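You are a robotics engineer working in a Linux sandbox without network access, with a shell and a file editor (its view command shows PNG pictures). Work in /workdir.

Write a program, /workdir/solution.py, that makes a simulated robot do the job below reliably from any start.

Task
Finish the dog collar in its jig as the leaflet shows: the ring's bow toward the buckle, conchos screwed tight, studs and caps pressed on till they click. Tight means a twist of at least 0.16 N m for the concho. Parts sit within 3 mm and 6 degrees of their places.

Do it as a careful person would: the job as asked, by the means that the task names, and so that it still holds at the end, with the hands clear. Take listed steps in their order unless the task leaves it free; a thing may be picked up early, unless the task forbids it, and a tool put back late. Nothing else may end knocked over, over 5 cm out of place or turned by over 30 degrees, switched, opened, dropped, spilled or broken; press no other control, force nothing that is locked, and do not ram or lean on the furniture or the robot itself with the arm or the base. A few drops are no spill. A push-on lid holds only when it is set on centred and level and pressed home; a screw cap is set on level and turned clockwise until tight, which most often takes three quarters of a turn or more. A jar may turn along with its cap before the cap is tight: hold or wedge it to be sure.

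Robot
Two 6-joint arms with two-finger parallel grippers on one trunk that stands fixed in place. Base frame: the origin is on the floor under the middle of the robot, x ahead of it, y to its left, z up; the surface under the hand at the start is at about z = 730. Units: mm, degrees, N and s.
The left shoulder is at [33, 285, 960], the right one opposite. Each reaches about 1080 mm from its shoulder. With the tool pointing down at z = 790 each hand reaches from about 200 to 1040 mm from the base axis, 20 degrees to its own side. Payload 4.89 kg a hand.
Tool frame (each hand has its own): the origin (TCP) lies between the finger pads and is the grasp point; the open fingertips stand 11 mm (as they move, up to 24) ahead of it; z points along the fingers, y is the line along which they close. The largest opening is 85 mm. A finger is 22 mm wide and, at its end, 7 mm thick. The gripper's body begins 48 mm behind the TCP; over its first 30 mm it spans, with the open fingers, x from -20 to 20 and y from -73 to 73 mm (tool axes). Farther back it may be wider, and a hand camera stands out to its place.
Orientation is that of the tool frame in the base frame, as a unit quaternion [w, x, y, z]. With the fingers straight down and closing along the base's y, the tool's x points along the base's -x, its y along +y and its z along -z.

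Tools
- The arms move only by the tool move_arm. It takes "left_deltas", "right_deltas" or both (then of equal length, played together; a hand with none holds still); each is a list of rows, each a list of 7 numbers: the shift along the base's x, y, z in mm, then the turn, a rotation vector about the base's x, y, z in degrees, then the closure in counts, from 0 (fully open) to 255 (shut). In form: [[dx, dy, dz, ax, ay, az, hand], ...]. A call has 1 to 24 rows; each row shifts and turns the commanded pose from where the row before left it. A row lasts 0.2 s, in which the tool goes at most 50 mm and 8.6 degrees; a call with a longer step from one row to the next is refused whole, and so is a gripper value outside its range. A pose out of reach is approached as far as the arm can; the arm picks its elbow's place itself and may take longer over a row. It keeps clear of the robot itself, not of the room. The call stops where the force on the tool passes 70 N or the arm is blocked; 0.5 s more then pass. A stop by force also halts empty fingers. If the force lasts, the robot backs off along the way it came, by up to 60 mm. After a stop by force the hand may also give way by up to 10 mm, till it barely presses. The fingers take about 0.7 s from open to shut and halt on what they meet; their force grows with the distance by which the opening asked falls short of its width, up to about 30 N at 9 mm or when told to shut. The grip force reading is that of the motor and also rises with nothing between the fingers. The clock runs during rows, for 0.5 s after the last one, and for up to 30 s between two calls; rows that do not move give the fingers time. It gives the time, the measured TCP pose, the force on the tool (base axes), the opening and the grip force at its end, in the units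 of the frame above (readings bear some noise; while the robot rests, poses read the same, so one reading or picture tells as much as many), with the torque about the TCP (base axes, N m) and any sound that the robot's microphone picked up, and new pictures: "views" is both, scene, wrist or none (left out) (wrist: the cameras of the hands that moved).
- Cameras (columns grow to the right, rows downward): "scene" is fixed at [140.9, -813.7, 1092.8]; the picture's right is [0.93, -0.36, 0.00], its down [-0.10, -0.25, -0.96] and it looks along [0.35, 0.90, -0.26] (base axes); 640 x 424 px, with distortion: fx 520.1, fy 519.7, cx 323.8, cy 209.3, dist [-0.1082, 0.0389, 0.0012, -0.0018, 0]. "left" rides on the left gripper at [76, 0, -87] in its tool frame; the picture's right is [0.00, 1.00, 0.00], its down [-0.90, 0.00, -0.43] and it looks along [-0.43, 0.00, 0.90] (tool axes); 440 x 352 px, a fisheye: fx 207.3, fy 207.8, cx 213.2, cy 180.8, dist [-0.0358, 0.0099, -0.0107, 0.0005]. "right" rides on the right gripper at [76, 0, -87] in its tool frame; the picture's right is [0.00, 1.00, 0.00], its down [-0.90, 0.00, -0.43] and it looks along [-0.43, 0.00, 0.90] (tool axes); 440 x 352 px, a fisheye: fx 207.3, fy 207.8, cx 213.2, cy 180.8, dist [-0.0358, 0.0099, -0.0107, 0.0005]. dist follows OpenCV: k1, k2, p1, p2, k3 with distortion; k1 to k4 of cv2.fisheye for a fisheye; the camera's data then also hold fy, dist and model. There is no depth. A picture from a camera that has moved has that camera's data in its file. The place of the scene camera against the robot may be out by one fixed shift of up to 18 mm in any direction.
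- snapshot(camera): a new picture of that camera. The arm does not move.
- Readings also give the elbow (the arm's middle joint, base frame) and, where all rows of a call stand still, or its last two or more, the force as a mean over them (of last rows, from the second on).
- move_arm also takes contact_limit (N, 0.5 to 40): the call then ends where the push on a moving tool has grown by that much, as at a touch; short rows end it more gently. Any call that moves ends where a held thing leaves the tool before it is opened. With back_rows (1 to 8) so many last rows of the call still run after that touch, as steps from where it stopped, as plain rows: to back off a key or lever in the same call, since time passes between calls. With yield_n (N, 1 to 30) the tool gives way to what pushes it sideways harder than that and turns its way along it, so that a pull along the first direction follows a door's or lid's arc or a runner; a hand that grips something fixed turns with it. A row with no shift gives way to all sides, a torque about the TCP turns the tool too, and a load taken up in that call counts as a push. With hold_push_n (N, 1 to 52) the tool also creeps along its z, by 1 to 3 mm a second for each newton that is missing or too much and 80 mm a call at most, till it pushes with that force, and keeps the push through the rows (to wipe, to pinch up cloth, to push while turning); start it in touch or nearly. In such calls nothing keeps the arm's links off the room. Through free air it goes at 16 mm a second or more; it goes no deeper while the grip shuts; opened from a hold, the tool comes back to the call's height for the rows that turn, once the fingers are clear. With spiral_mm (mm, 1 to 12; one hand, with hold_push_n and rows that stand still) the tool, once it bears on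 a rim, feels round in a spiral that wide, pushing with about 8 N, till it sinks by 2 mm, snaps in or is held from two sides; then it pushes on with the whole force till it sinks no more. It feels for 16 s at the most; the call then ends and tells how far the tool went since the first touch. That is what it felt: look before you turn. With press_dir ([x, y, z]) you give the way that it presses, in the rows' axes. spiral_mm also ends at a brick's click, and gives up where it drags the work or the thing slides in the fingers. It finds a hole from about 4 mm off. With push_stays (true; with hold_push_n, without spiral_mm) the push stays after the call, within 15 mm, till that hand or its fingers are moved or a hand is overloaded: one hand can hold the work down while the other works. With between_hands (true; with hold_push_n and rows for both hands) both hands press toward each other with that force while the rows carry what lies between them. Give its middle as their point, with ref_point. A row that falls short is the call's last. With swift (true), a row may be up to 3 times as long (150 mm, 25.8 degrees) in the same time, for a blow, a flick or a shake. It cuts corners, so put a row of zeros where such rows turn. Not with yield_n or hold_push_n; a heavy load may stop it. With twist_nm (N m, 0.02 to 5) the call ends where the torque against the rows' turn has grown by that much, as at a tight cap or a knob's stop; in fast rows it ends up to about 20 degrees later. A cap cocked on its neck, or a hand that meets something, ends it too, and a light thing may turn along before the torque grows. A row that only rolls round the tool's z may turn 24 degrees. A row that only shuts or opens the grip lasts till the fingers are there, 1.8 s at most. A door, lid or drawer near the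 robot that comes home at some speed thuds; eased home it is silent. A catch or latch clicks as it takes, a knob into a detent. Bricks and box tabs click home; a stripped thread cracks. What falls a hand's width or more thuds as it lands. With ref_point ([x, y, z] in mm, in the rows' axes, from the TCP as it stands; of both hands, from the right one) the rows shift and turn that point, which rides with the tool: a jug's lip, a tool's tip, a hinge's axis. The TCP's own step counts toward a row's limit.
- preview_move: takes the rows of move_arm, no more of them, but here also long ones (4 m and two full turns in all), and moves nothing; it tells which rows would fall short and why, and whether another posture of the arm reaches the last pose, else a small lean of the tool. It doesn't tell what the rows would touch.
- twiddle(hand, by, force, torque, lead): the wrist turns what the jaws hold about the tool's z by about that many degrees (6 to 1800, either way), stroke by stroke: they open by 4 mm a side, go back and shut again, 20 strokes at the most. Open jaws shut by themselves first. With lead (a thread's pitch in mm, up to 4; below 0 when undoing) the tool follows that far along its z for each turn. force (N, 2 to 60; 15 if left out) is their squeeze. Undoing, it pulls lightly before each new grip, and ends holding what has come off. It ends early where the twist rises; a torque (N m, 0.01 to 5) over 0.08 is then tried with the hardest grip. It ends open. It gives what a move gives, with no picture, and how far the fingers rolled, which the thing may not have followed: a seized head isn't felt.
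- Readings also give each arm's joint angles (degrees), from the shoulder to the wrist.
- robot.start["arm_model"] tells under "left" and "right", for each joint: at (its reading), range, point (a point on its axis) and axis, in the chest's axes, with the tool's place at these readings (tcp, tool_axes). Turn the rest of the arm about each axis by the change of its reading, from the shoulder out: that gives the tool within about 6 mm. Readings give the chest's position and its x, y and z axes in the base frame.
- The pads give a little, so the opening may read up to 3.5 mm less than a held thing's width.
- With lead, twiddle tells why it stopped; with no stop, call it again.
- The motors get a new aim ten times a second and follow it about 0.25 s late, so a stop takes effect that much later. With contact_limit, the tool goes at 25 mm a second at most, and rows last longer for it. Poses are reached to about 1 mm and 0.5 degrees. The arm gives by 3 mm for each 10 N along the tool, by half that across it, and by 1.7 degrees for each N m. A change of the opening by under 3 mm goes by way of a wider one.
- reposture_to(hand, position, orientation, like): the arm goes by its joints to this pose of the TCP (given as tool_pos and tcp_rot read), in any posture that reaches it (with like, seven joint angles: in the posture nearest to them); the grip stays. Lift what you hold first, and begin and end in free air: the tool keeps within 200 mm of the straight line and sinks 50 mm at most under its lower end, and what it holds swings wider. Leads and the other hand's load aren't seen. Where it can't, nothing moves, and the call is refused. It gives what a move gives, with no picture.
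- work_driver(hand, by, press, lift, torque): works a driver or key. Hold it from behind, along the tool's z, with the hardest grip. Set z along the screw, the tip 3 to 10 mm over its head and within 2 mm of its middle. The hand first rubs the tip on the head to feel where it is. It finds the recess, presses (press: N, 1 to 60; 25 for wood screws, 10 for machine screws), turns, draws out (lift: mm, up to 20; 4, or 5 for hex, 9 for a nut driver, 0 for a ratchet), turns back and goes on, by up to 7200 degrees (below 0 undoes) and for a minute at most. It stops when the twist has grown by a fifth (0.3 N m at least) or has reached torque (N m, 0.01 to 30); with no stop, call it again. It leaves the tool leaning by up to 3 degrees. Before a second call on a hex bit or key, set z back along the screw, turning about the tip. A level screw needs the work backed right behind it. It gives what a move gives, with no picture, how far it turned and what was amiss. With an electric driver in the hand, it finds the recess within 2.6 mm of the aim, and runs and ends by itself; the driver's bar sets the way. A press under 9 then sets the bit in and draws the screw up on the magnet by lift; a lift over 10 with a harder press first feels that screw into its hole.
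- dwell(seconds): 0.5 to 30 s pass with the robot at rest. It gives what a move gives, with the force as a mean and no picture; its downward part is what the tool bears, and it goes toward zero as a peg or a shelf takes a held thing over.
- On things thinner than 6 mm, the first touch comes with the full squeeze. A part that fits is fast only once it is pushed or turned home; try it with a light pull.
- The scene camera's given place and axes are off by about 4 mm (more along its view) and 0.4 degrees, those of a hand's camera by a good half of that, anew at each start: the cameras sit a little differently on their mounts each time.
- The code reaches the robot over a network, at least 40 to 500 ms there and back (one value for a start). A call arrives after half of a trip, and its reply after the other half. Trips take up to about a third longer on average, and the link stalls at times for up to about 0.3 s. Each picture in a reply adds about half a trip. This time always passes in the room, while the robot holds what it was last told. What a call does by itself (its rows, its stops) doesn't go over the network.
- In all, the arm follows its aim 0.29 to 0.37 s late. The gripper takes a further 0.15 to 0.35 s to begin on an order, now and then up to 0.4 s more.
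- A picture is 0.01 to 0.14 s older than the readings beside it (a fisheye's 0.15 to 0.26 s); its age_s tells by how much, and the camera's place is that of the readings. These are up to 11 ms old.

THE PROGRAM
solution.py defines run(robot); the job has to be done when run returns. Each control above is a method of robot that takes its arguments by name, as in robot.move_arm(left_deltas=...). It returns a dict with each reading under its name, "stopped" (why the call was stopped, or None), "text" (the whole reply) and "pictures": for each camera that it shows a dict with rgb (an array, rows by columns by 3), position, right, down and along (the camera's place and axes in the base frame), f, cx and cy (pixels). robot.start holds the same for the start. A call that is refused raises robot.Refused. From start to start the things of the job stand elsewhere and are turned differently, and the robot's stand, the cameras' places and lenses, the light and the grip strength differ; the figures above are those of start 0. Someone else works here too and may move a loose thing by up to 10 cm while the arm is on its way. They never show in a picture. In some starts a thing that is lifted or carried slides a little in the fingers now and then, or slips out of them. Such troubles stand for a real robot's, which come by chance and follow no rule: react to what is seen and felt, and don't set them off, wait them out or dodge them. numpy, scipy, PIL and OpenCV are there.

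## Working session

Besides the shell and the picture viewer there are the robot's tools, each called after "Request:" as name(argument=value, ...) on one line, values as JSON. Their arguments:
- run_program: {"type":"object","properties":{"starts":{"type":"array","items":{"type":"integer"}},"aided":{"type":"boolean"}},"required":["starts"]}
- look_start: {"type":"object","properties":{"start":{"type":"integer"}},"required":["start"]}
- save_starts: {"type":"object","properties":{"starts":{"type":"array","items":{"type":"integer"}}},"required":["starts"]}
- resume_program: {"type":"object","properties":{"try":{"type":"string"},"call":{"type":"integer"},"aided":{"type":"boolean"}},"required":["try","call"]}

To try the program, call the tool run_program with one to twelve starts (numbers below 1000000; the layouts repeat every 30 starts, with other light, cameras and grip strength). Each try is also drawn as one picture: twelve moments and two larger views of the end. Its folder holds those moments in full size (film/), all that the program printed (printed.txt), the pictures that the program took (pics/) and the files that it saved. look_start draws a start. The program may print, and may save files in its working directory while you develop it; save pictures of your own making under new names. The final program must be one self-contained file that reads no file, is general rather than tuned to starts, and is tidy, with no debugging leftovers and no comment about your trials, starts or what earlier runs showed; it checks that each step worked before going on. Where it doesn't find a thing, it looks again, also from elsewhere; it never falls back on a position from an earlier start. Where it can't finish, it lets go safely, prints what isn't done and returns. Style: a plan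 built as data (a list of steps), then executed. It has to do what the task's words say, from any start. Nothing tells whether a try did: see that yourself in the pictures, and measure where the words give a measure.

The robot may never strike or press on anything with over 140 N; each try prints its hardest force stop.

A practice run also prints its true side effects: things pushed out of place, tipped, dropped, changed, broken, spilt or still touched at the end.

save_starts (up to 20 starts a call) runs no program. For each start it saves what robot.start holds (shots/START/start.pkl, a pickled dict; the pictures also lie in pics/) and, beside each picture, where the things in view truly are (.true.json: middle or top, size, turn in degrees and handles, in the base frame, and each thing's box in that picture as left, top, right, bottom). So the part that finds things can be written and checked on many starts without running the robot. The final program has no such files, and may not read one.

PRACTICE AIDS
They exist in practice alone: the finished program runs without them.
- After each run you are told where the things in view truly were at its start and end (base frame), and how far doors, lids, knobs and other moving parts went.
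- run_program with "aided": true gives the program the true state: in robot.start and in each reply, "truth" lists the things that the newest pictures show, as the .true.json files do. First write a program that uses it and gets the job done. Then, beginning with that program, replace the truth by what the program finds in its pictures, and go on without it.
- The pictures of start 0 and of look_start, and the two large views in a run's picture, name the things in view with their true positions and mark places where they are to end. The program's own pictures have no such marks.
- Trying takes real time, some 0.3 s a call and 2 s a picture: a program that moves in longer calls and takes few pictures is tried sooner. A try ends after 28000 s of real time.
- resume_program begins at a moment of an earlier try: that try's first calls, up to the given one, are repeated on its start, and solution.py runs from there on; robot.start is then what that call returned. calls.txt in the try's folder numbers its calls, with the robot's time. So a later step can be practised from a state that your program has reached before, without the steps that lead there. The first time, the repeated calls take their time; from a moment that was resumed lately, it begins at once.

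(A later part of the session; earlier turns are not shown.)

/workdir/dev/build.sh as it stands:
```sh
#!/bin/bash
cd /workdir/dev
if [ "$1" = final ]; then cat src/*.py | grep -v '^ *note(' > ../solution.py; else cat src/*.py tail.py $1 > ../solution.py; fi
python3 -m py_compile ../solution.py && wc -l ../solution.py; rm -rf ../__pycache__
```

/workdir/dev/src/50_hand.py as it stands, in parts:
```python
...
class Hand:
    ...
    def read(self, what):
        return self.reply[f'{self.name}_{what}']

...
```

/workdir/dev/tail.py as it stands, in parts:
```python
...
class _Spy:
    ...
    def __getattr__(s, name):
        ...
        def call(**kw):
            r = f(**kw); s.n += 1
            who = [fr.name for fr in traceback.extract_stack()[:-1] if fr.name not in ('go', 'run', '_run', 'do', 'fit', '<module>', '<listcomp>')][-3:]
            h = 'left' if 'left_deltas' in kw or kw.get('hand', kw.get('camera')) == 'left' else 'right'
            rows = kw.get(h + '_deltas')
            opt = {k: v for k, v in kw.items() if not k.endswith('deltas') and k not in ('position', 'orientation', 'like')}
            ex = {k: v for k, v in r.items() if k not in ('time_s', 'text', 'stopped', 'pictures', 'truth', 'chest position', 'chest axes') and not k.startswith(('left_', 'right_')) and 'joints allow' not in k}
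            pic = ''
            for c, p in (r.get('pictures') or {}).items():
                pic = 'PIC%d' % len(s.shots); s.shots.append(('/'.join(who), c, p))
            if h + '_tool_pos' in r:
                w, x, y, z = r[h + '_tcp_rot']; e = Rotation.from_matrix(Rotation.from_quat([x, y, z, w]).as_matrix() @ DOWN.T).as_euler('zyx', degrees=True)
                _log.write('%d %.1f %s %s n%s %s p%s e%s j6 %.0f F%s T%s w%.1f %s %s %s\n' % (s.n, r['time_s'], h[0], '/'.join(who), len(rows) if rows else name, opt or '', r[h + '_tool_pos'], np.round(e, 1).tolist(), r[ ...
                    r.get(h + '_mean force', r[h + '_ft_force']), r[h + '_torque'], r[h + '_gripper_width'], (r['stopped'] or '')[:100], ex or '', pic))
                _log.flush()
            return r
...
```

```bash
cd /workdir/dev; python3 - <<'E'
s=open('tail.py').read()
s=s.replace("r = f(**kw); s.n += 1\n","r = f(**kw); s.n += 1\n            if r.get('time_s', 0) > 1500: raise RuntimeError('too long')\n")
open('tail.py','w').write(s)
E
./build.sh; cat c3.py; echo ------; cat c4.py; echo -----; cat data.py; echo ----; cat seen.py; cat lg.py; ls ../runs | tail -30
```

```text
1150 ../solution.py
from data import *
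import time
load('5')
C=pickle.load(open('cal.pkl','rb'))
T={'ring':[(339.7,264.3)],'keeper':[(269.7,276.4)],'rivet cap':[(x,206.4) for x in (269.7,339.7)],'cone':[(x,y) for x in (269.7,339.7) for y in (136.4,66.4)],
'rosette':[(339.7,y) for y in(-3.6,-73.6,-143.6)],'concho':[(269.7,y) for y in(-3.6,-73.6,-143.6)],'stone':[(x,y) for x in (269.7,339.7) for y in (-213.6,-283.6)]}
for n,D,S in sets():
    m,z,mp=C[n][:3]; mat=Pose(mp[0],mp[1],z,mp[3])
    st=find_strap(View(S[0][1],m),mat); print(n,np.round([st.x-D[0],st.y-D[1],st.heading],1))
    t0=time.time()
    out=[]
    for k in KINDS:
        F=apart([s for i in (1,2) for s in match(View(S[i][1],m),k,mat.moved(150 if i==1 else -150,up=8),195,145,0.2)])
        e=[np.linalg.norm(np.array(T[k.name])+D-f.pose.xy,axis=1).min() for f in F]
        good=[(f.score,x) for f,x in zip(F,e) if x<6]; bad=[f.score for f,x in zip(F,e) if x>=6]
        out.append('%s %d/%d %.2f e%.1f bad %.2f'%(k.name[:4],len(good),len(T[k.name]),min([g[0] for g in good],default=0),max([g[1] for g in good],default=0),max(bad,default=0)))
    print('  ',' | '.join(out),'%.1f'%(time.time()-t0))
------
from data import *
import time
load('5')
C=pickle.load(open('cal.pkl','rb'))
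K={'ring':RING,'keeper':KEEPER,'cap':CAP,'cone':CONE,'concho':CONCHO,'rosette':ROSETTE,'stone':STONE}
E=[]
for n,D,S in sets():
    m,z,mp=C[n][:3]; mat=Pose(mp[0],mp[1],z,mp[3])
    st=find_strap(View(S[0][1],m),mat)
    o=[];e=[]
    for t,p in S[8:]:
        v=View(p,m)
        if t.startswith('post'):
            s=float(t[4:])
            f=fit_strap(v,st,s,[s] if s in POSTS else [194.5,225.5])
            if f is None: o.append('none'); e.append([np.nan]*2); continue
            d=f.at(s)[:2]-D-[434.3,-3.6+s]; o.append('%5.2f %5.2f %4.1f'%(*d,f.heading-90)); e.append(d)
        else:
            k=K[t.split()[0]]; xy=np.array([*map(float,t.split()[1:])])
            if n==37: xy[0]-=50
            if k is RING: xy[1]-=279-264.3
            F=match(v,k,Pose(*xy,z+8,90),10,10)
            f=F and pinpoint(v,F[0])
            if not f: o.append('none'); e.append([np.nan]*2); continue
            d=f.xy-xy; e.append(d); o.append('%5.2f %5.2f'%tuple(d)+(' %4.1f'%wrap(f.heading-90,k.period) if k.period else ''))
    print('\n%2d'%n,'|'.join(o))
    if n!=37: E.append(e)
E=np.array(E); print(np.nanmean(E,0).T); print(np.nanstd(E,0).T); print(np.nanstd(E-np.nanmean(E,1)[:,None],0).T)
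-----
import sys,pickle,glob,re,numpy as np,cv2
sys.path.insert(0,'/workdir/dev')
from sheet import sheet
np.set_printoptions(suppress=True,linewidth=200,precision=2)
def load(upto='5'):
    g={}
    for f in sorted(glob.glob('/workdir/dev/src/*.py')):
        if f.split('/')[-1]<upto: exec(compile(open(f).read(),f,'exec'),sys.modules['__main__'].__dict__)
def sets():
    for f in sorted(glob.glob('/workdir/runs/01[56]_start*/shots.pkl')):
        n=int(re.search(r'start(\d+)',f).group(1)); D,S=pickle.load(open(f,'rb'))
        if n==37: D=np.array([0,50.])
        yield n,D,S
----
import re, pickle, glob, numpy as np
exec(''.join(open(f).read() for f in sorted(glob.glob('/workdir/dev/src/*.py'))))
def sightings(run):
    """(kind, who, view, pose, pic index) for each pinpoint in a run's log"""
    S=pickle.load(open('/workdir/runs/%s/shots.pkl'%run,'rb')); mounts={}; kind=None; pic=None
    for l in open('/workdir/runs/%s/log.txt'%run):
        m=re.search(r'PIC(\d+)',l)
        if m: pic=int(m.group(1))
        m=re.search(r'# calibrate \[\[([^\]]*)\] (\S+)',l)
        if m: mounts[S[pic][1]]=np.array(m.group(1).split(),float)
        m=re.search(r'# STEP (.*?)( at|$)',l)
        if m: kind=next(k for k in KINDS if k.name==m.group(1))
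        m=re.search(r'# pinpoint <(\S+) (\S+) (\S+) h(\S+)>',l)
        if m: yield kind,S[pic][0],View(S[pic][2],mounts[S[pic][1]]),Pose(*map(float,m.groups())),pic
import sys,re
# lg.py run first last [regex]
L=open('/workdir/runs/%s/log.txt'%sys.argv[1]).read().split('\n')
a,b=int(sys.argv[2]),int(sys.argv[3]); n=0
for l in L:
    m=re.match(r'(\d+) ',l)
    if m: n=int(m.group(1))
    if not a<=n<=b: continue
    if len(sys.argv)>4 and not re.search(sys.argv[4],l): continue
    l=re.sub(r"_run_module_as_main/|_run_code/|look_down_at/|\{'views': 'wrist'\} |'stops so far': '[^']*'|[,']",'',l)
    l=re.sub(r'stopped in row (\d+) \(\w+ hand\): (.{0,28})[^{]*',r'STOP\1 \2 ',l).replace('the force on the tool change','F').replace('contact_limit: ','cl')
    l=re.sub(r' T\[(\S+) (\S+) (\S+)\]',lambda m:m.group(0) if max(abs(float(x)) for x in m.groups())>.065 else '',l)
    l=re.sub(r' F\[(\S+) (\S+) (\S+)\]',lambda m:m.group(0) if max(abs(float(x)) for x in m.groups())>1.25 else '',l)
    print(re.sub(r' +',' ',l)[:220])
009_start10
010_start0
011_start0
012_start0
013_start9
014_start9
015_start0
015_start21
015_start9
016_start31
016_start32
016_start33
016_start34
016_start35
016_start37
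016_start40
016_start43
016_start44
016_start56
016_start58
016_start59
017_start43
018_start60
018_start69
018_start70
018_start74
019_start0
019_start1
019_start2
019_start3
```

```bash
cd /workdir/dev; python3 c3.py 2>&1 | cut -c1-260 | tail -32; python3 c4.py 2>&1 | tail -9 | cut -c1-220; python3 -m pyflakes ../solution.py 2>&1 | head
```

```text
0 [432.   -3.5  90. ]
   ring 1/1 0.83 e1.7 bad 0.46 | keep 1/1 0.93 e0.5 bad 0.35 | rive 2/2 0.77 e0.8 bad 0.00 | rose 3/3 0.95 e1.6 bad 0.42 | conc 3/3 0.99 e0.5 bad 0.29 | cone 4/4 0.90 e0.7 bad 0.45 | ston 4/4 0.95 e2.5 bad 0.00 2.5
21 [432.   -3.5  90. ]
   ring 1/1 0.82 e2.1 bad 0.44 | keep 1/1 0.93 e1.4 bad 0.35 | rive 2/2 0.88 e1.4 bad 0.24 | rose 3/3 0.96 e1.9 bad 0.39 | conc 3/3 0.99 e1.4 bad 0.36 | cone 4/4 0.96 e2.4 bad 0.52 | ston 4/4 0.97 e2.4 bad 0.00 2.8
9 [432.2  -1.5  90.2]
   ring 1/1 0.79 e3.0 bad 0.49 | keep 1/1 0.94 e1.4 bad 0.36 | rive 2/2 0.81 e1.4 bad 0.00 | rose 3/3 0.95 e1.4 bad 0.40 | conc 3/3 0.99 e1.4 bad 0.38 | cone 4/4 0.89 e2.4 bad 0.59 | ston 4/4 0.97 e1.9 bad 0.00 2.3
31 [433.   -3.5  90. ]
   ring 1/1 0.86 e1.8 bad 0.43 | keep 1/1 0.92 e0.8 bad 0.35 | rive 2/2 0.84 e0.8 bad 0.30 | rose 3/3 0.96 e0.9 bad 0.40 | conc 3/3 0.99 e0.8 bad 0.37 | cone 4/4 0.91 e0.8 bad 0.55 | ston 4/4 0.97 e2.5 bad 0.00 2.6
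32 [434.   -4.5  90. ]
   ring 1/1 0.83 e1.5 bad 0.49 | keep 1/1 0.95 e1.9 bad 0.36 | rive 2/2 0.90 e1.9 bad 0.00 | rose 3/3 0.95 e1.9 bad 0.40 | conc 3/3 0.99 e1.9 bad 0.38 | cone 4/4 0.78 e2.3 bad 0.61 | ston 4/4 0.96 e2.7 bad 0.00 2.5
33 [433.   -2.5  90. ]
   ring 1/1 0.80 e1.7 bad 0.46 | keep 1/1 0.94 e0.5 bad 0.36 | rive 2/2 0.86 e0.8 bad 0.24 | rose 3/3 0.96 e1.6 bad 0.40 | conc 3/3 0.99 e1.6 bad 0.38 | cone 4/4 0.84 e0.8 bad 0.55 | ston 4/4 0.97 e2.9 bad 0.00 2.5
34 [432.9  -3.5  90.2]
   ring 1/1 0.76 e0.8 bad 0.46 | keep 1/1 0.98 e1.4 bad 0.37 | rive 2/2 0.84 e1.4 bad 0.21 | rose 3/3 0.94 e2.4 bad 0.42 | conc 3/3 0.97 e1.4 bad 0.37 | cone 4/4 0.77 e1.4 bad 0.57 | ston 4/4 0.95 e3.5 bad 0.00 2.8
35 [433.2  -3.2  90.1]
   ring 1/1 0.85 e1.5 bad 0.46 | keep 1/1 0.93 e0.4 bad 0.37 | rive 2/2 0.87 e0.7 bad 0.24 | rose 3/3 0.95 e1.3 bad 0.39 | conc 3/3 0.99 e0.7 bad 0.33 | cone 4/4 0.82 e1.5 bad 0.59 | ston 4/4 0.97 e2.4 bad 0.00 2.7
37 [433.   -3.5  90. ]
   ring 1/1 0.79 e1.7 bad 0.46 | keep 1/1 0.94 e1.9 bad 0.37 | rive 2/2 0.74 e2.7 bad 0.00 | rose 3/3 0.92 e1.4 bad 0.41 | conc 3/3 0.47 e5.3 bad 0.30 | cone 4/4 0.58 e4.3 bad 0.61 | ston 4/4 0.95 e2.9 bad 0.00 2.3
40 [432.3  -8.   90.2]
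   ring 1/1 0.72 e1.7 bad 0.47 | keep 1/1 0.98 e1.3 bad 0.37 | rive 2/2 0.74 e1.3 bad 0.00 | rose 3/3 0.95 e1.7 bad 0.43 | conc 3/3 0.99 e1.3 bad 0.29 | cone 4/4 0.91 e1.1 bad 0.46 | ston 4/4 0.96 e3.5 bad 0.00 2.3
43 [433.   -6.5  90. ]
   ring 1/1 0.87 e1.5 bad 0.49 | keep 1/1 0.91 e1.9 bad 0.35 | rive 2/2 0.90 e1.9 bad 0.30 | rose 3/3 0.95 e1.9 bad 0.40 | conc 3/3 0.98 e1.4 bad 0.33 | cone 4/4 0.88 e2.3 bad 0.59 | ston 4/4 0.97 e2.4 bad 0.00 2.5
44 [433.   -3.5  90. ]
   ring 1/1 0.76 e1.7 bad 0.46 | keep 1/1 0.97 e0.5 bad 0.37 | rive 2/2 0.77 e0.8 bad 0.00 | rose 3/3 0.94 e1.6 bad 0.41 | conc 3/3 0.98 e0.7 bad 0.34 | cone 4/4 0.80 e1.4 bad 0.63 | ston 4/4 0.94 e2.4 bad 0.00 2.4
56 [430.4  -4.   90.2]
   ring 1/1 0.82 e0.6 bad 0.44 | keep 1/1 0.94 e2.6 bad 0.36 | rive 2/2 0.84 e1.6 bad 0.24 | rose 3/3 0.95 e2.3 bad 0.41 | conc 3/3 0.99 e1.8 bad 0.38 | cone 4/4 0.87 e1.2 bad 0.60 | ston 4/4 0.98 e2.6 bad 0.00 2.5
58 [433.   -3.5  90. ]
   ring 1/1 0.77 e1.5 bad 0.47 | keep 1/1 0.97 e1.4 bad 0.37 | rive 2/2 0.84 e1.4 bad 0.00 | rose 3/3 0.95 e1.4 bad 0.42 | conc 3/3 0.98 e1.9 bad 0.44 | cone 4/4 0.90 e1.4 bad 0.57 | ston 4/4 0.94 e2.7 bad 0.00 2.6
59 [432.8  -3.6  90.3]
   ring 1/1 0.83 e2.1 bad 0.49 | keep 1/1 0.94 e0.6 bad 0.36 | rive 2/2 0.86 e0.9 bad 0.27 | rose 3/3 0.95 e1.1 bad 0.40 | conc 3/3 0.99 e1.0 bad 0.39 | cone 4/4 0.89 e1.6 bad 0.58 | ston 4/4 0.97 e2.5 bad 0.00 2.7
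58  1.57 -1.40  0.0| 1.44 -1.44 -0.2| 1.75 -1.11  0.0| 1.15 -1.21 -0.2| 0.88 -0.40 -0.1| 0.45 -1.23  0.2| 1.09 -1.42| 1.36 -0.89| 1.05 -1.13| 1.13 -1.28| 1.13 -1.42| 0.95 -1.28| 0.33 -1.40

59  1.21  0.21  0.1| 1.05 -0.14 -0.1| 1.15  0.10 -0.1| 0.82  0.41  0.1| 0.31  1.66 -1.0| 0.60 -0.01 -0.1| 1.03  0.37| 1.12  0.52| 1.15  0.33| 1.02  0.19| 0.98  0.22| 0.71  0.15| 0.43  0.04
[[ 0.97  0.93  0.99  0.8   0.36  0.22  0.68  0.77  0.69  0.56  0.63  0.43  0.24]
 [-0.52 -0.49 -0.44 -0.44  0.53 -0.43 -0.31 -0.22 -0.38 -0.43 -0.44 -0.49 -0.44]]
[[0.54 0.57 0.59 0.51 0.51 0.49 0.5  0.56 0.53 0.54 0.53 0.49 0.53]
 [0.6  0.52 0.7  0.52 0.62 0.48 0.56 0.54 0.51 0.47 0.51 0.49 0.55]]
[[0.19 0.19 0.29 0.13 0.15 0.17 0.14 0.18 0.14 0.1  0.13 0.16 0.19]
 [0.26 0.22 0.36 0.11 0.29 0.15 0.17 0.1  0.16 0.11 0.12 0.09 0.16]]
python3.13: No module named pyflakes
```

Request:
run_program(starts=[69,74,60,51])

```text
start 69: the program ran to its end; ended at 286 s after 93 calls; force stops 0; side effects: none; picture: runs/020_start69/film.png
truly, at the start (base frame, mm): dee ring middle [390.0, 181.0, 755.0], turned -90.0 degrees; ring keeper middle [320.0, 176.0, 757.0], turned -90.0 degrees; leather rosette middle [390.0, -104.0, 754.0], turned -90.0 degrees; leather rosette middle [390.0, -174.0, 754.0], turned -90.0 degrees; leather rosette middle [390.0, -244.0, 754.0], turned -90.0 degrees; rivet cap middle [390.0, 106.0, 757.0], turned -90.0 degrees; rivet cap middle [320.0, 106.0, 757.0], turned -90.0 degrees; cone stud middle [390.0, 36.0, 759.0], turned -90.0 degrees; cone stud middle [320.0, 36.0, 759.0], turned -90.0 degrees; cone stud middle [390.0, -34.0, 759.0], turned -90.0 degrees; cone stud middle [320.0, -34.0, 759.0], turned -90.0 degrees; concho middle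 [320.0, -104.0, 758.0], turned -90.0 degrees; concho middle [320.0, -174.0, 758.0], turned -90.0 degrees; concho middle [320.0, -244.0, 758.0], turned -90.0 degrees; turquoise stud middle [390.0, -314.0, 758.0], turned -90.0 degrees; turquoise stud middle [320.0, -314.0, 758.0], turned -90.0 degrees
truly, at the end (base frame, mm): dee ring middle [376.0, 181.0, 753.0], turned -92.0 degrees; ring keeper middle [320.0, 176.0, 757.0], turned -90.0 degrees; leather rosette middle [390.0, -104.0, 754.0], turned -90.0 degrees; leather rosette middle [390.0, -174.0, 754.0], turned -90.0 degrees; leather rosette middle [390.0, -244.0, 754.0], turned -90.0 degrees; rivet cap middle [390.0, 106.0, 757.0], turned -90.0 degrees; rivet cap middle [320.0, 106.0, 757.0], turned -90.0 degrees; cone stud middle [390.0, 36.0, 759.0], turned -90.0 degrees; cone stud middle [320.0, 36.0, 759.0], turned -90.0 degrees; cone stud middle [390.0, -34.0, 759.0], turned -90.0 degrees; cone stud middle [320.0, -34.0, 759.0], turned -90.0 degrees; concho middle [320.0, -104.0, 758.0], turned -90.0 degrees; concho middle [320.0, -174.0, 758.0], turned -90.0 degrees; concho middle [320.0, -244.0, 758.0], turned -90.0 degrees; turquoise stud middle [390.0, -314.0, 758.0], turned -90.0 degrees; turquoise stud middle [320.0, -314.0, 758.0], turned -90.0 degrees
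ring at +210 mm: the left arm did not get there: stopped in row 1 (left hand): the held thing left the tool; the commanded pose is now the measured one
ring at +210 mm: the fingers closed to 24.8 mm on the ring
ring at +210 mm: the fingers closed to 24.4 mm on the ring
ring at +210 mm: the fingers closed to 24.5 mm on the ring
ring at +210 mm: the fingers closed to 24.3 mm on the ring
ring at +210 mm: the fingers closed to 25.2 mm on the ring
ring at +210 mm: the fingers closed to 24.8 mm on the ring
Stopped: gave up on the ring at +210 mm. Not done: ring at +210 mm, keeper at +210 mm, rivet cap at +225.5 mm, rivet cap at +194.5 mm, rosette at +100 mm, rosette at +0 mm, rosette at -100 mm, concho at +100 mm, concho at +0 mm, concho at -100 mm, cone at +164 mm, cone at +36 mm, cone at -36 mm, cone at -164 mm, stone at +136 mm, stone at +64 mm, stone at -64 mm, stone at -136 mm

start 74: the program ran to its end; ended at 1093 s after 331 calls; force stops 0; side effects: none; picture: runs/020_start74/film.png
truly, at the start (base frame, mm): dee ring middle [340.0, 231.0, 755.0], turned -90.0 degrees; ring keeper middle [270.0, 226.0, 757.0], turned -90.0 degrees; leather rosette middle [340.0, -54.0, 754.0], turned -90.0 degrees; leather rosette middle [340.0, -124.0, 754.0], turned -90.0 degrees; leather rosette middle [340.0, -194.0, 754.0], turned -90.0 degrees; rivet cap middle [340.0, 156.0, 757.0], turned -90.0 degrees; rivet cap middle [270.0, 156.0, 757.0], turned -90.0 degrees; cone stud middle [340.0, 86.0, 759.0], turned -90.0 degrees; cone stud middle [270.0, 86.0, 759.0], turned -90.0 degrees; cone stud middle [340.0, 16.0, 759.0], turned -90.0 degrees; cone stud middle [270.0, 16.0, 759.0], turned -90.0 degrees; concho middle [270.0, -54.0, 758.0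], turned -90.0 degrees; concho middle [270.0, -124.0, 758.0], turned -90.0 degrees; concho middle [270.0, -194.0, 758.0], turned -90.0 degrees; turquoise stud middle [340.0, -264.0, 758.0], turned -90.0 degrees; turquoise stud middle [270.0, -264.0, 758.0], turned -90.0 degrees
truly, at the end (base frame, mm): dee ring middle [435.0, 172.0, 764.0], turned -91.0 degrees; ring keeper middle [436.0, 156.0, 765.0], turned -90.0 degrees; leather rosette middle [435.0, 46.0, 763.0], turned -90.0 degrees; leather rosette middle [435.0, -54.0, 763.0], turned -90.0 degrees; leather rosette middle [436.0, -154.0, 763.0], turned -90.0 degrees; cone stud middle [436.0, 110.0, 768.0], turned -90.0 degrees; cone stud middle [436.0, -18.0, 768.0], turned -90.0 degrees; cone stud middle [436.0, -90.0, 768.0], turned -90.0 degrees; cone stud middle [436.0, -218.0, 768.0], turned -90.0 degrees; concho middle [436.0, 46.0, 770.0], turned -106.0 degrees; concho middle [436.0, -54.0, 770.0], turned -107.0 degrees; concho middle [436.0, -154.0, 770.0], turned -105.0 degrees; turquoise stud middle [436.0, 82.0, 767.0], turned -90.0 degrees; turquoise stud middle [436.0, 10.0, 767.0], turned -90.0 degrees; turquoise stud middle [436.0, -118.0, 767.0], turned -90.0 degrees; turquoise stud middle [436.0, -190.0, 767.0], turned -90.0 degrees
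ring at +210 mm: the ring at +210 mm lies 2.6 mm and 1 degrees off
ring at +210 mm: the fingers closed to 25.2 mm on the ring
ring at +210 mm: the fingers closed to 25.7 mm on the ring
ring at +210 mm: the fingers closed to 25.0 mm on the ring
ring at +210 mm: the fingers closed to 25.4 mm on the ring
ring at +210 mm: the fingers closed to 25.0 mm on the ring
rivet cap at +194.5 mm: no loose rivet cap is in sight
concho at +100 mm: the fingers met something on the way down to the concho
cone at +36 mm: the fingers met something on the way down to the cone
The collar is finished.

start 60: the program ran to its end; ended at 735 s after 231 calls; force stops 0; side effects: none; picture: runs/020_start60/film.png
truly, at the start (base frame, mm): dee ring middle [340.0, 281.0, 755.0], turned -90.0 degrees; ring keeper middle [270.0, 276.0, 757.0], turned -90.0 degrees; leather rosette middle [340.0, -4.0, 754.0], turned -90.0 degrees; leather rosette middle [340.0, -74.0, 754.0], turned -90.0 degrees; leather rosette middle [340.0, -144.0, 754.0], turned -90.0 degrees; rivet cap middle [340.0, 206.0, 757.0], turned -90.0 degrees; rivet cap middle [270.0, 206.0, 757.0], turned -90.0 degrees; cone stud middle [340.0, 136.0, 759.0], turned -90.0 degrees; cone stud middle [270.0, 136.0, 759.0], turned -90.0 degrees; cone stud middle [340.0, 66.0, 759.0], turned -90.0 degrees; cone stud middle [270.0, 66.0, 759.0], turned -90.0 degrees; concho middle [270.0, -4.0, 758.0], turned -90.0 degrees; concho middle [270.0, -74.0, 758.0], turned -90.0 degrees; concho middle [270.0, -144.0, 758.0], turned -90.0 degrees; turquoise stud middle [340.0, -214.0, 758.0], turned -90.0 degrees; turquoise stud middle [270.0, -214.0, 758.0], turned -90.0 degrees
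truly, at the end (base frame, mm): dee ring middle [436.0, 221.0, 764.0], turned -91.0 degrees; ring keeper middle [435.0, 205.0, 765.0], turned -90.0 degrees; leather rosette middle [435.0, 96.0, 763.0], turned -90.0 degrees; leather rosette middle [434.0, -5.0, 763.0], turned -90.0 degrees; leather rosette middle [434.0, -105.0, 763.0], turned -90.0 degrees; rivet cap middle [435.0, 190.0, 769.0], turned -90.0 degrees; cone stud middle [435.0, 31.0, 768.0], turned -90.0 degrees; cone stud middle [435.0, 159.0, 768.0], turned -90.0 degrees; cone stud middle [435.0, -41.0, 768.0], turned -90.0 degrees; cone stud middle [435.0, -169.0, 768.0], turned -90.0 degrees; concho middle [435.0, 95.0, 770.0], turned -101.0 degrees; concho middle [435.0, -5.0, 770.0], turned -101.0 degrees; concho middle [435.0, -105.0, 770.0], turned -101.0 degrees; turquoise stud middle [435.0, 131.0, 767.0], turned -90.0 degrees; turquoise stud middle [435.0, -69.0, 767.0], turned -90.0 degrees; turquoise stud middle [435.0, 59.0, 767.0], turned -90.0 degrees
The collar is finished.

start 51: the program ran to its end; ended at 652 s after 196 calls; force stops 0; side effects: none; picture: runs/020_start51/film.png
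truly, at the start (base frame, mm): dee ring middle [440.0, 381.0, 755.0], turned -90.0 degrees; ring keeper middle [370.0, 376.0, 757.0], turned -90.0 degrees; leather rosette middle [440.0, 96.0, 754.0], turned -90.0 degrees; leather rosette middle [440.0, 26.0, 754.0], turned -90.0 degrees; leather rosette middle [440.0, -44.0, 754.0], turned -90.0 degrees; rivet cap middle [440.0, 306.0, 757.0], turned -90.0 degrees; rivet cap middle [370.0, 306.0, 757.0], turned -90.0 degrees; cone stud middle [440.0, 236.0, 759.0], turned -90.0 degrees; cone stud middle [370.0, 236.0, 759.0], turned -90.0 degrees; cone stud middle [440.0, 166.0, 759.0], turned -90.0 degrees; cone stud middle [370.0, 166.0, 759.0], turned -90.0 degrees; concho middle [370.0, 96.0, 758.0], turned -90.0 degrees; concho middle [370.0, 26.0, 758.0], turned -90.0 degrees; concho middle [370.0, -44.0, 758.0], turned -90.0 degrees; turquoise stud middle [440.0, -114.0, 758.0], turned -90.0 degrees; turquoise stud middle [370.0, -114.0, 758.0], turned -90.0 degrees
truly, at the end (base frame, mm): dee ring middle [534.0, 321.0, 764.0], turned -91.0 degrees; ring keeper middle [535.0, 305.0, 765.0], turned -90.0 degrees; leather rosette middle [536.0, 196.0, 763.0], turned -90.0 degrees; leather rosette middle [535.0, 95.0, 763.0], turned -90.0 degrees; leather rosette middle [535.0, -5.0, 763.0], turned -90.0 degrees; rivet cap middle [535.0, 321.0, 769.0], turned -89.0 degrees; rivet cap middle [535.0, 290.0, 769.0], turned -90.0 degrees; cone stud middle [535.0, 260.0, 768.0], turned -89.0 degrees; cone stud middle [535.0, 132.0, 768.0], turned -90.0 degrees; cone stud middle [535.0, -68.0, 768.0], turned -90.0 degrees; cone stud middle [535.0, 60.0, 768.0], turned -90.0 degrees; concho middle [535.0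, 196.0, 770.0], turned -118.0 degrees; concho middle [535.0, 96.0, 770.0], turned -122.0 degrees; concho middle [535.0, -4.0, 770.0], turned -118.0 degrees; turquoise stud middle [535.0, 232.0, 767.0], turned -90.0 degrees; turquoise stud middle [535.0, 160.0, 767.0], turned -90.0 degrees
The collar is finished.
```

```bash
cd /workdir; python3 dev/lg.py 020_start69 12 50
```

```text
12 42.4 l bring/pick/feel_down n4 {cl4} p[390.4 174.8 776.9] e[-90.6 -0.2 -0.0] j6 -73 w45.1 
13 44.1 l bring/pick n1 p[389.8 175.1 776.5] e[-90.6 0.0 -0.0] j6 -73 F[-0.06 -0.15 2.51] w23.0 STOP1 the held thing left the tool {STOP1 the held thing left the tool 
 # TROUBLE the left arm did not get there: STOP1 the held thing left the tool 
14 46.6 l clear_hand n6 p[389.5 175.1 815.0] e[-90.6 0.0 -0.0] j6 -73 w31.7 
15 49.5 l is_placed/look n11 p[486.9 30.8 815.3] e[-90.1 0.1 0.1] j6 -61 w31.7 PIC9
16 52.9 l survey/look n13 p[442.2 46.2 858.6] e[-0.1 -0.1 0.2] j6 30 w31.7 PIC10
17 56.5 l survey/look n14 p[441.6 -252.4 860.2] e[-0.2 -0.1 0.2] j6 50 w31.7 PIC11
 # parts 25 [concho<321.41 -174.43 752.59 h90.3> 0.99 concho<321.79 -244.43 752.59 h90.3> 0.99 concho<321.04 -104.43 752.59 h90.3> 0.99 stone<391.17 -315.05 752.59 h90.3> 0.98 rosette<391.04 -105.05 752.59 h90.3> 0.98 st
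18 63.2 l locate_place/look n19 p[487.4 30.1 815.3] e[-89.6 -0.1 -0.1] j6 -61 w31.7 PIC12
 # fit_strap <486.91 -103.85 761.39 h90.3>
19 66.5 l locate/look n10 p[381.6 102.4 815.1] e[-89.6 -0.1 -0.1] j6 -62 w31.7 PIC13
 # pinpoint None
20 68.1 l locate/look n3 p[379.2 101.7 814.1] e[-89.6 -0.1 -0.1] j6 -62 w31.7 PIC14
 # pinpoint None
21 69.7 l locate/look n3 p[380.8 101.8 815.3] e[-89.6 -0.1 -0.1] j6 -62 w31.7 PIC15
 # pinpoint None
22 72.0 l bring/pick/feel_down n7 p[380.5 174.2 802.4] e[-89.6 -0.1 -0.1] j6 -72 w0.1 
23 75.8 l bring/pick/feel_down n21 {cl3} p[380.5 174.7 781.5] e[-89.6 -0.1 -0.1] j6 -72 w0.1 STOP16 F {STOP16 "the force on the tool chang 
 # felt 8.46
24 78.2 l bring/pick/feel_down n9 p[380.6 174.1 784.3] e[-89.6 0.0 0.2] j6 -72 w45.1 
25 79.7 l bring/pick/feel_down n4 {cl4} p[381.4 175.0 777.0] e[-89.6 0.0 0.2] j6 -72 w45.1 
26 80.9 l bring/pick n1 p[381.7 174.9 776.8] e[-89.6 -0.2 0.0] j6 -72 F[0.64 -0.03 1.54] T[0.0 -0.1 0.01] w24.8 
 # TROUBLE the fingers closed to 24.8 mm on the ring
27 83.2 l clear_hand n6 p[380.2 174.3 814.8] e[-89.6 -0.2 0.0] j6 -72 w33.8 
28 86.2 l is_placed/look n12 p[486.0 31.3 816.2] e[-89.6 -0.2 0.0] j6 -61 w33.8 PIC16
29 89.7 l survey/overview/look n13 p[420.8 0.7 1051.0] e[0.1 0.1 -0.1] j6 35 w33.8 PIC17
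 # find_strap <484.00 -102.50 761.39 h90.0>
30 92.9 l survey/look n12 p[495.4 65.6 861.5] e[0.0 0.1 -0.1] j6 25 w33.8 PIC18
31 95.9 l survey/look n11 p[495.9 -104.4 861.1] e[0.0 0.1 -0.1] j6 39 w33.8 PIC19
32 98.8 l survey/look n11 p[496.5 -273.8 859.7] e[0.0 0.1 -0.1] j6 48 w33.8 PIC20
 # parts 17 [rosette<392.00 -242.77 752.59 h90.0> 0.98 rosette<392.00 -102.76 752.59 h90.0> 0.98 stone<391.00 -315.00 752.59 h90.0> 0.97 rosette<391.00 -175.00 752.59 h90.0> 0.97 stone<390.00 -386.00 752.59 h90.0> 0.97 c
33 106.5 l locate_place/look n20 p[485.3 32.6 814.4] e[-90.2 0.2 0.1] j6 -61 w33.8 PIC21
 # fit_strap <485.93 -103.94 761.39 h90.0>
34 109.9 l locate/look n10 p[378.7 99.2 813.2] e[-90.1 0.2 0.1] j6 -62 w33.8 PIC22
 # pinpoint <380.07 163.88 752.59 h449.2>
35 111.4 l locate/look n3 p[377.7 101.1 814.2] e[-90.1 0.2 0.1] j6 -62 w33.8 PIC23
 # pinpoint <379.69 164.51 752.59 h448.8>
36 113.8 l bring/pick/feel_down n7 p[379.0 174.1 805.3] e[-91.1 -0.0 0.2] j6 -73 w0.2 
37 117.5 l bring/pick/feel_down n22 {cl3} p[380.0 173.8 781.9] e[-91.1 -0.0 0.2] j6 -73 w0.2 STOP15 F {STOP15 "the force on the tool chang 
 # felt 8.86
38 119.9 l bring/pick/feel_down n9 p[380.2 173.6 784.8] e[-91.1 -0.1 0.2] j6 -73 w45.2 
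39 121.4 l bring/pick/feel_down n4 {cl4} p[380.7 174.5 776.2] e[-91.1 -0.1 0.2] j6 -73 w45.2 
40 122.6 l bring/pick n1 p[380.9 174.5 776.6] e[-91.1 -0.2 0.2] j6 -73 w24.4 
 # TROUBLE the fingers closed to 24.4 mm on the ring
41 124.9 l clear_hand n6 p[380.7 173.7 814.0] e[-91.1 -0.2 0.2] j6 -73 w33.1 
42 127.9 l is_placed/look n12 p[487.6 29.2 814.0] e[-90.2 0.0 -0.2] j6 -61 w33.1 PIC24
43 131.4 l survey/overview/look n13 p[420.1 0.4 1051.3] e[-0.1 -0.0 0.2] j6 35 w33.1 PIC25
 # find_strap <484.00 -103.50 761.39 h90.0>
44 134.6 l survey/look n12 p[439.0 46.2 859.4] e[-0.2 -0.0 0.2] j6 30 w33.1 PIC26
45 138.1 l survey/look n14 p[438.2 -255.3 858.9] e[-0.2 -0.0 0.2] j6 51 w33.1 PIC27
 # parts 22 [concho<321.00 -173.96 752.59 h90.0> 0.99 concho<321.00 -243.96 752.59 h90.0> 0.99 concho<321.00 -103.96 752.59 h90.0> 0.99 rosette<391.00 -103.36 752.59 h90.0> 0.98 stone<320.00 -385.96 752.59 h90.0> 0.98 st
46 144.8 l locate_place/look n19 p[483.4 31.1 814.7] e[-89.9 -0.2 0.0] j6 -61 w33.1 PIC28
 # fit_strap <486.54 -103.85 761.39 h90.2>
47 148.2 l locate/look n10 p[379.3 103.1 814.8] e[-89.9 -0.2 0.0] j6 -62 w33.1 PIC29
 # pinpoint <380.06 164.50 752.59 h90.3>
48 150.6 l bring/pick/feel_down n7 p[381.0 174.3 804.1] e[-89.9 -0.2 0.0] j6 -72 w0.1 
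49 154.2 l bring/pick/feel_down n22 {cl3} p[378.9 174.1 781.5] e[-89.9 -0.2 0.0] j6 -72 w0.1 STOP16 F {STOP16 "the force on the tool chang 
 # felt 8.46
50 156.7 l bring/pick/feel_down n9 p[379.8 174.9 785.7] e[-89.9 -0.2 0.1] j6 -72 w45.1 
```

```bash
cd /workdir; python3 dev/lg.py 020_start74 10 45
```

```text
10 42.1 l locate/look n10 p[340.3 152.2 814.8] e[-90.2 0.0 -0.2] j6 -67 w85.2 PIC8
 # pinpoint <339.70 214.90 752.99 h89.5>
11 45.6 l bring/pick/feel_down n10 p[340.5 225.3 785.9] e[-90.6 -0.2 -0.0] j6 -79 w45.2 
12 47.7 l bring/pick/feel_down n5 {cl4} p[340.2 224.3 774.9] e[-90.6 -0.2 -0.0] j6 -79 w45.2 
13 49.3 l bring/pick n1 p[340.2 224.3 774.9] e[-90.6 -0.2 -0.0] j6 -79 w33.8 
 # origin [-9.40 -0.46 21.91]
14 53.6 l bring/set_on/settle n16 p[434.6 165.2 794.7] e[-90.1 0.1 0.2] j6 -73 w33.8 
15 56.7 l bring/set_on/feel_down n10 {cl5} p[433.4 165.2 784.5] e[-90.2 -0.1 0.1] j6 -73 F[1.1 -0.7 2.7] T[-0.04 -0.13 0.02] w33.8 
 # lowered 0.79 [-0.30 1.31]
16 60.6 l locate_place/look n13 p[432.3 79.5 815.4] e[-90.2 -0.1 0.1] j6 -63 w42.7 PIC9
 # fit_strap <436.05 -54.09 761.79 h90.2>
 # pinpoint <432.87 155.02 761.79 h89.1>
 # check 0.96 [-0.88 2.45] -1.07
 # TROUBLE the ring at +210 mm lies 2.6 mm and 1 degrees off
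17 63.4 l clear_hand n1 p[432.4 79.6 815.4] e[-90.2 -0.1 0.1] j6 -63 w51.8 
18 65.2 l is_placed/look n4 p[434.8 79.9 815.5] e[-89.5 -0.1 0.1] j6 -63 w51.8 PIC10
19 69.3 l survey/look n13 p[388.9 96.6 859.6] e[-0.1 -0.2 0.2] j6 28 w51.8 PIC11
20 73.4 l survey/look n14 p[389.3 -203.5 860.7] e[-0.1 -0.1 -0.1] j6 51 w51.8 PIC12
 # parts 27 [concho<270.00 -124.01 752.99 h90.0> 0.99 concho<270.00 -194.01 752.99 h90.0> 0.99 concho<270.00 -54.01 752.99 h90.0> 0.99 cone<270.00 16.79 752.99 h90.0> 0.99 rosette<339.00 -55.01 752.99 h90.0> 0.98 stone<2
21 80.7 l locate/look n19 p[430.9 96.3 813.1] e[-89.8 0.0 -0.0] j6 -65 w51.8 PIC13
 # pinpoint <432.55 155.11 761.79 h448.4>
22 83.6 l bring/pick/feel_down n7 p[433.0 166.2 803.6] e[-91.5 -0.2 0.1] j6 -74 w0.1 
23 86.5 l bring/pick/feel_down n21 {cl3} p[433.2 166.2 792.5] e[-91.5 -0.2 0.2] j6 -74 w0.1 STOP10 F {STOP10 "the force on the tool chang 
 # felt 19.06
24 88.9 l bring/pick/feel_down n7 p[433.0 165.2 794.6] e[-91.5 -0.2 0.1] j6 -74 w45.1 
25 90.8 l bring/pick/feel_down n4 {cl4} p[433.0 165.1 786.5] e[-91.5 -0.2 0.1] j6 -74 w45.1 
26 92.5 l bring/pick n1 p[433.2 164.8 789.3] e[-91.6 -0.3 -0.0] j6 -74 F[-1.04 0.23 5.09] w25.2 
 # TROUBLE the fingers closed to 25.2 mm on the ring
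27 95.2 l clear_hand n5 p[433.3 165.4 814.9] e[-91.5 -0.2 0.1] j6 -74 w34.4 
28 98.0 l is_placed/look n9 p[434.9 80.1 813.8] e[-90.1 -0.1 0.1] j6 -63 w34.4 PIC14
29 102.1 l survey/overview/look n13 p[420.4 -1.1 1048.4] e[-0.2 -0.1 0.1] j6 35 w34.4 PIC15
 # find_strap <432.93 -52.19 761.79 h90.0>
30 106.0 l survey/look n13 p[445.4 118.1 859.6] e[-0.2 -0.1 0.1] j6 22 w34.4 PIC16
31 109.5 l survey/look n11 p[444.2 -52.7 858.2] e[-0.2 0.1 0.0] j6 38 w34.4 PIC17
32 113.1 l survey/look n11 p[444.6 -222.8 858.0] e[-0.2 0.0 -0.0] j6 49 w34.4 PIC18
 # parts 16 [cone<340.56 15.96 752.99 h90.3> 0.98 concho<269.61 -193.40 752.99 h90.3> 0.98 rosette<339.92 -54.54 752.99 h90.3> 0.98 rosette<339.61 -193.05 752.99 h90.3> 0.98 stone<338.97 -264.55 752.99 h90.3> 0.98 stone<
33 121.5 l locate/look n20 p[433.5 94.0 813.8] e[-90.1 0.2 0.0] j6 -65 w34.4 PIC19
 # pinpoint <433.44 155.10 761.79 h447.3>
34 124.4 l bring/pick/feel_down n7 p[433.4 161.8 804.3] e[-92.8 -0.1 0.2] j6 -75 w0.0 
35 127.3 l bring/pick/feel_down n22 {cl3} p[433.3 162.0 792.4] e[-92.8 -0.1 0.2] j6 -75 w0.0 STOP10 F {STOP10 "the force on the tool chang 
 # felt 18.96
36 129.8 l bring/pick/feel_down n7 p[432.5 163.0 795.2] e[-92.8 -0.2 0.1] j6 -75 w45.2 
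37 131.6 l bring/pick/feel_down n4 {cl4} p[432.8 163.1 785.9] e[-92.8 -0.2 0.1] j6 -75 w45.2 
38 133.1 l bring/pick/settle n2 p[434.1 161.5 785.9] e[-92.8 -0.2 0.1] j6 -75 w45.2 
39 134.8 l bring/pick n1 p[434.3 161.4 789.4] e[-92.7 -0.3 -0.0] j6 -75 F[-1.14 0.52 4.68] w25.7 
 # TROUBLE the fingers closed to 25.7 mm on the ring
40 137.7 l clear_hand n5 p[434.5 161.2 814.4] e[-92.7 -0.2 0.1] j6 -75 w34.2 
41 140.4 l is_placed/look n8 p[432.5 82.4 813.7] e[-90.3 0.1 -0.2] j6 -64 w34.2 PIC20
42 144.4 l survey/overview/look n13 p[420.4 0.0 1049.8] e[-0.1 -0.2 -0.1] j6 35 w34.2 PIC21
 # find_strap <433.15 -52.21 761.79 h90.0>
43 148.2 l survey/look n12 p[388.5 95.8 862.3] e[-0.1 -0.1 -0.0] j6 28 w34.2 PIC22
44 152.3 l survey/look n14 p[389.6 -202.3 860.9] e[-0.1 0.0 -0.0] j6 51 w34.2 PIC23
 # parts 23 [concho<269.71 -124.05 752.99 h90.2> 1.00 concho<269.94 -193.05 752.99 h90.2> 0.99 concho<269.48 -54.05 752.99 h90.2> 0.99 stone<339.42 -335.82 752.99 h90.2> 0.99 stone<339.18 -263.82 752.99 h90.2> 0.98 roset
45 159.5 l locate/look n19 p[433.5 94.2 814.6] e[-90.3 0.1 -0.1] j6 -65 w34.2 PIC24
 # pinpoint <433.96 155.04 761.79 h446.7>
```

```bash
cd /workdir; cat dev/h2.py; grep -n "Step(RING\|Step(ROS\|Step(KEEP" dev/src_v1/*.py; python3 dev/h2.py /tmp/a.png 020_start69:8,13,22,29 020_start74:9,13,19,24; python3 dev/lg.py 020_start74 45 400 'STEP|TROUBLE|REFUSED|# (check|ring|thumb|pushed|felt|lowered)' | cut -c1-120
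```

```text
import pickle, numpy as np, cv2, sys
tiles=[]
for a in sys.argv[2:]:
    run,idx=a.split(':')
    S=pickle.load(open('runs/%s/shots.pkl'%run,'rb'))
    for i in map(int,idx.split(',')):
        im=np.asarray(S[i][2]['rgb']).copy()
        im=cv2.resize(im[10:250,93:333],None,fx=1.4,fy=1.4,interpolation=cv2.INTER_CUBIC)
        cv2.putText(im,'%s %d'%(run[-7:],i),(2,12),0,0.45,(255,255,0),1); tiles.append(im)
n=4
while len(tiles)%n: tiles.append(tiles[0]*0)
sheet=np.vstack([np.hstack(tiles[i:i+n]) for i in range(0,len(tiles),n)])
cv2.imwrite(sys.argv[1],sheet[...,::-1]); print(sheet.shape)
dev/src_v1/60_job.py:21:    Step(RING, 210, RIVETS, 0.0, 'lay', tips=-0.5, shift=10),
dev/src_v1/60_job.py:22:    Step(KEEPER, 210, RIVETS, 0.0, 'lay', tips=3.5),
dev/src_v1/60_job.py:25:    *[Step(ROSETTE, place, (place,), 0.0, 'lay', tips=-2.0) for place in (100, 0, -100)],
(672, 1344, 3)
 # felt 18.96
 # TROUBLE the fingers closed to 25.0 mm on the ring
 # felt 18.96
 # TROUBLE the fingers closed to 25.4 mm on the ring
 # felt 18.96
 # TROUBLE the fingers closed to 25.0 mm on the ring
 # felt 19.06
 # lowered 2.43 [0.14 0.44]
 # check 0.96 [0.44 1.24] -1.99
 # STEP keeper at +210 mm
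 # lowered 1.20 [0.26 0.43]
 # check 0.78 [0.50 -0.06] 0.30
 # STEP rivet cap at +225.5 mm
 # lowered 3.90 [-0.76 0.06]
 # pushed 3.90
 # STEP rivet cap at +194.5 mm
 # TROUBLE no loose rivet cap is in sight
 # lowered 3.71 [0.58 -0.07]
 # pushed 3.71
 # STEP rosette at +100 mm
 # lowered 2.70 [0.75 0.34]
 # check 0.98 [-0.04 -0.32] 0.00
 # STEP rosette at +0 mm
 # lowered 2.70 [0.65 0.05]
 # check 0.97 [0.17 -0.02] 0.00
 # STEP rosette at -100 mm
 # lowered 6.30 [-0.19 -1.11]
 # check 0.97 [0.02 0.48] 0.00
 # STEP concho at +100 mm
 # TROUBLE the fingers met something on the way down to the concho
 # lowered 4.70 [0.43 -0.05]
 # STEP concho at +0 mm
 # lowered 4.80 [0.16 -0.41]
 # STEP concho at -100 mm
 # lowered 5.60 [-0.02 0.09]
 # pushed 5.60
 # STEP cone at +164 mm
 # lowered 0.00 [0.89 0.81]
 # STEP cone at +36 mm
 # TROUBLE the fingers met something on the way down to the cone
 # lowered 1.70 [-0.35 0.10]
 # pushed 1.70
 # STEP cone at -36 mm
 # lowered -0.19 [0.66 0.34]
 # STEP cone at -164 mm
 # lowered 2.41 [0.30 1.23]
 # pushed 2.41
 # STEP stone at +136 mm
 # lowered 1.11 [-0.12 0.71]
 # pushed 1.11
 # STEP stone at +64 mm
 # lowered 2.10 [0.20 0.82]
 # pushed 2.10
 # STEP stone at -64 mm
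 # lowered 1.20 [-0.13 0.55]
 # STEP stone at -136 mm
 # lowered -0.80 [0.08 0.46]
 # ring [1.16 0.52] 1.22 0.62
```

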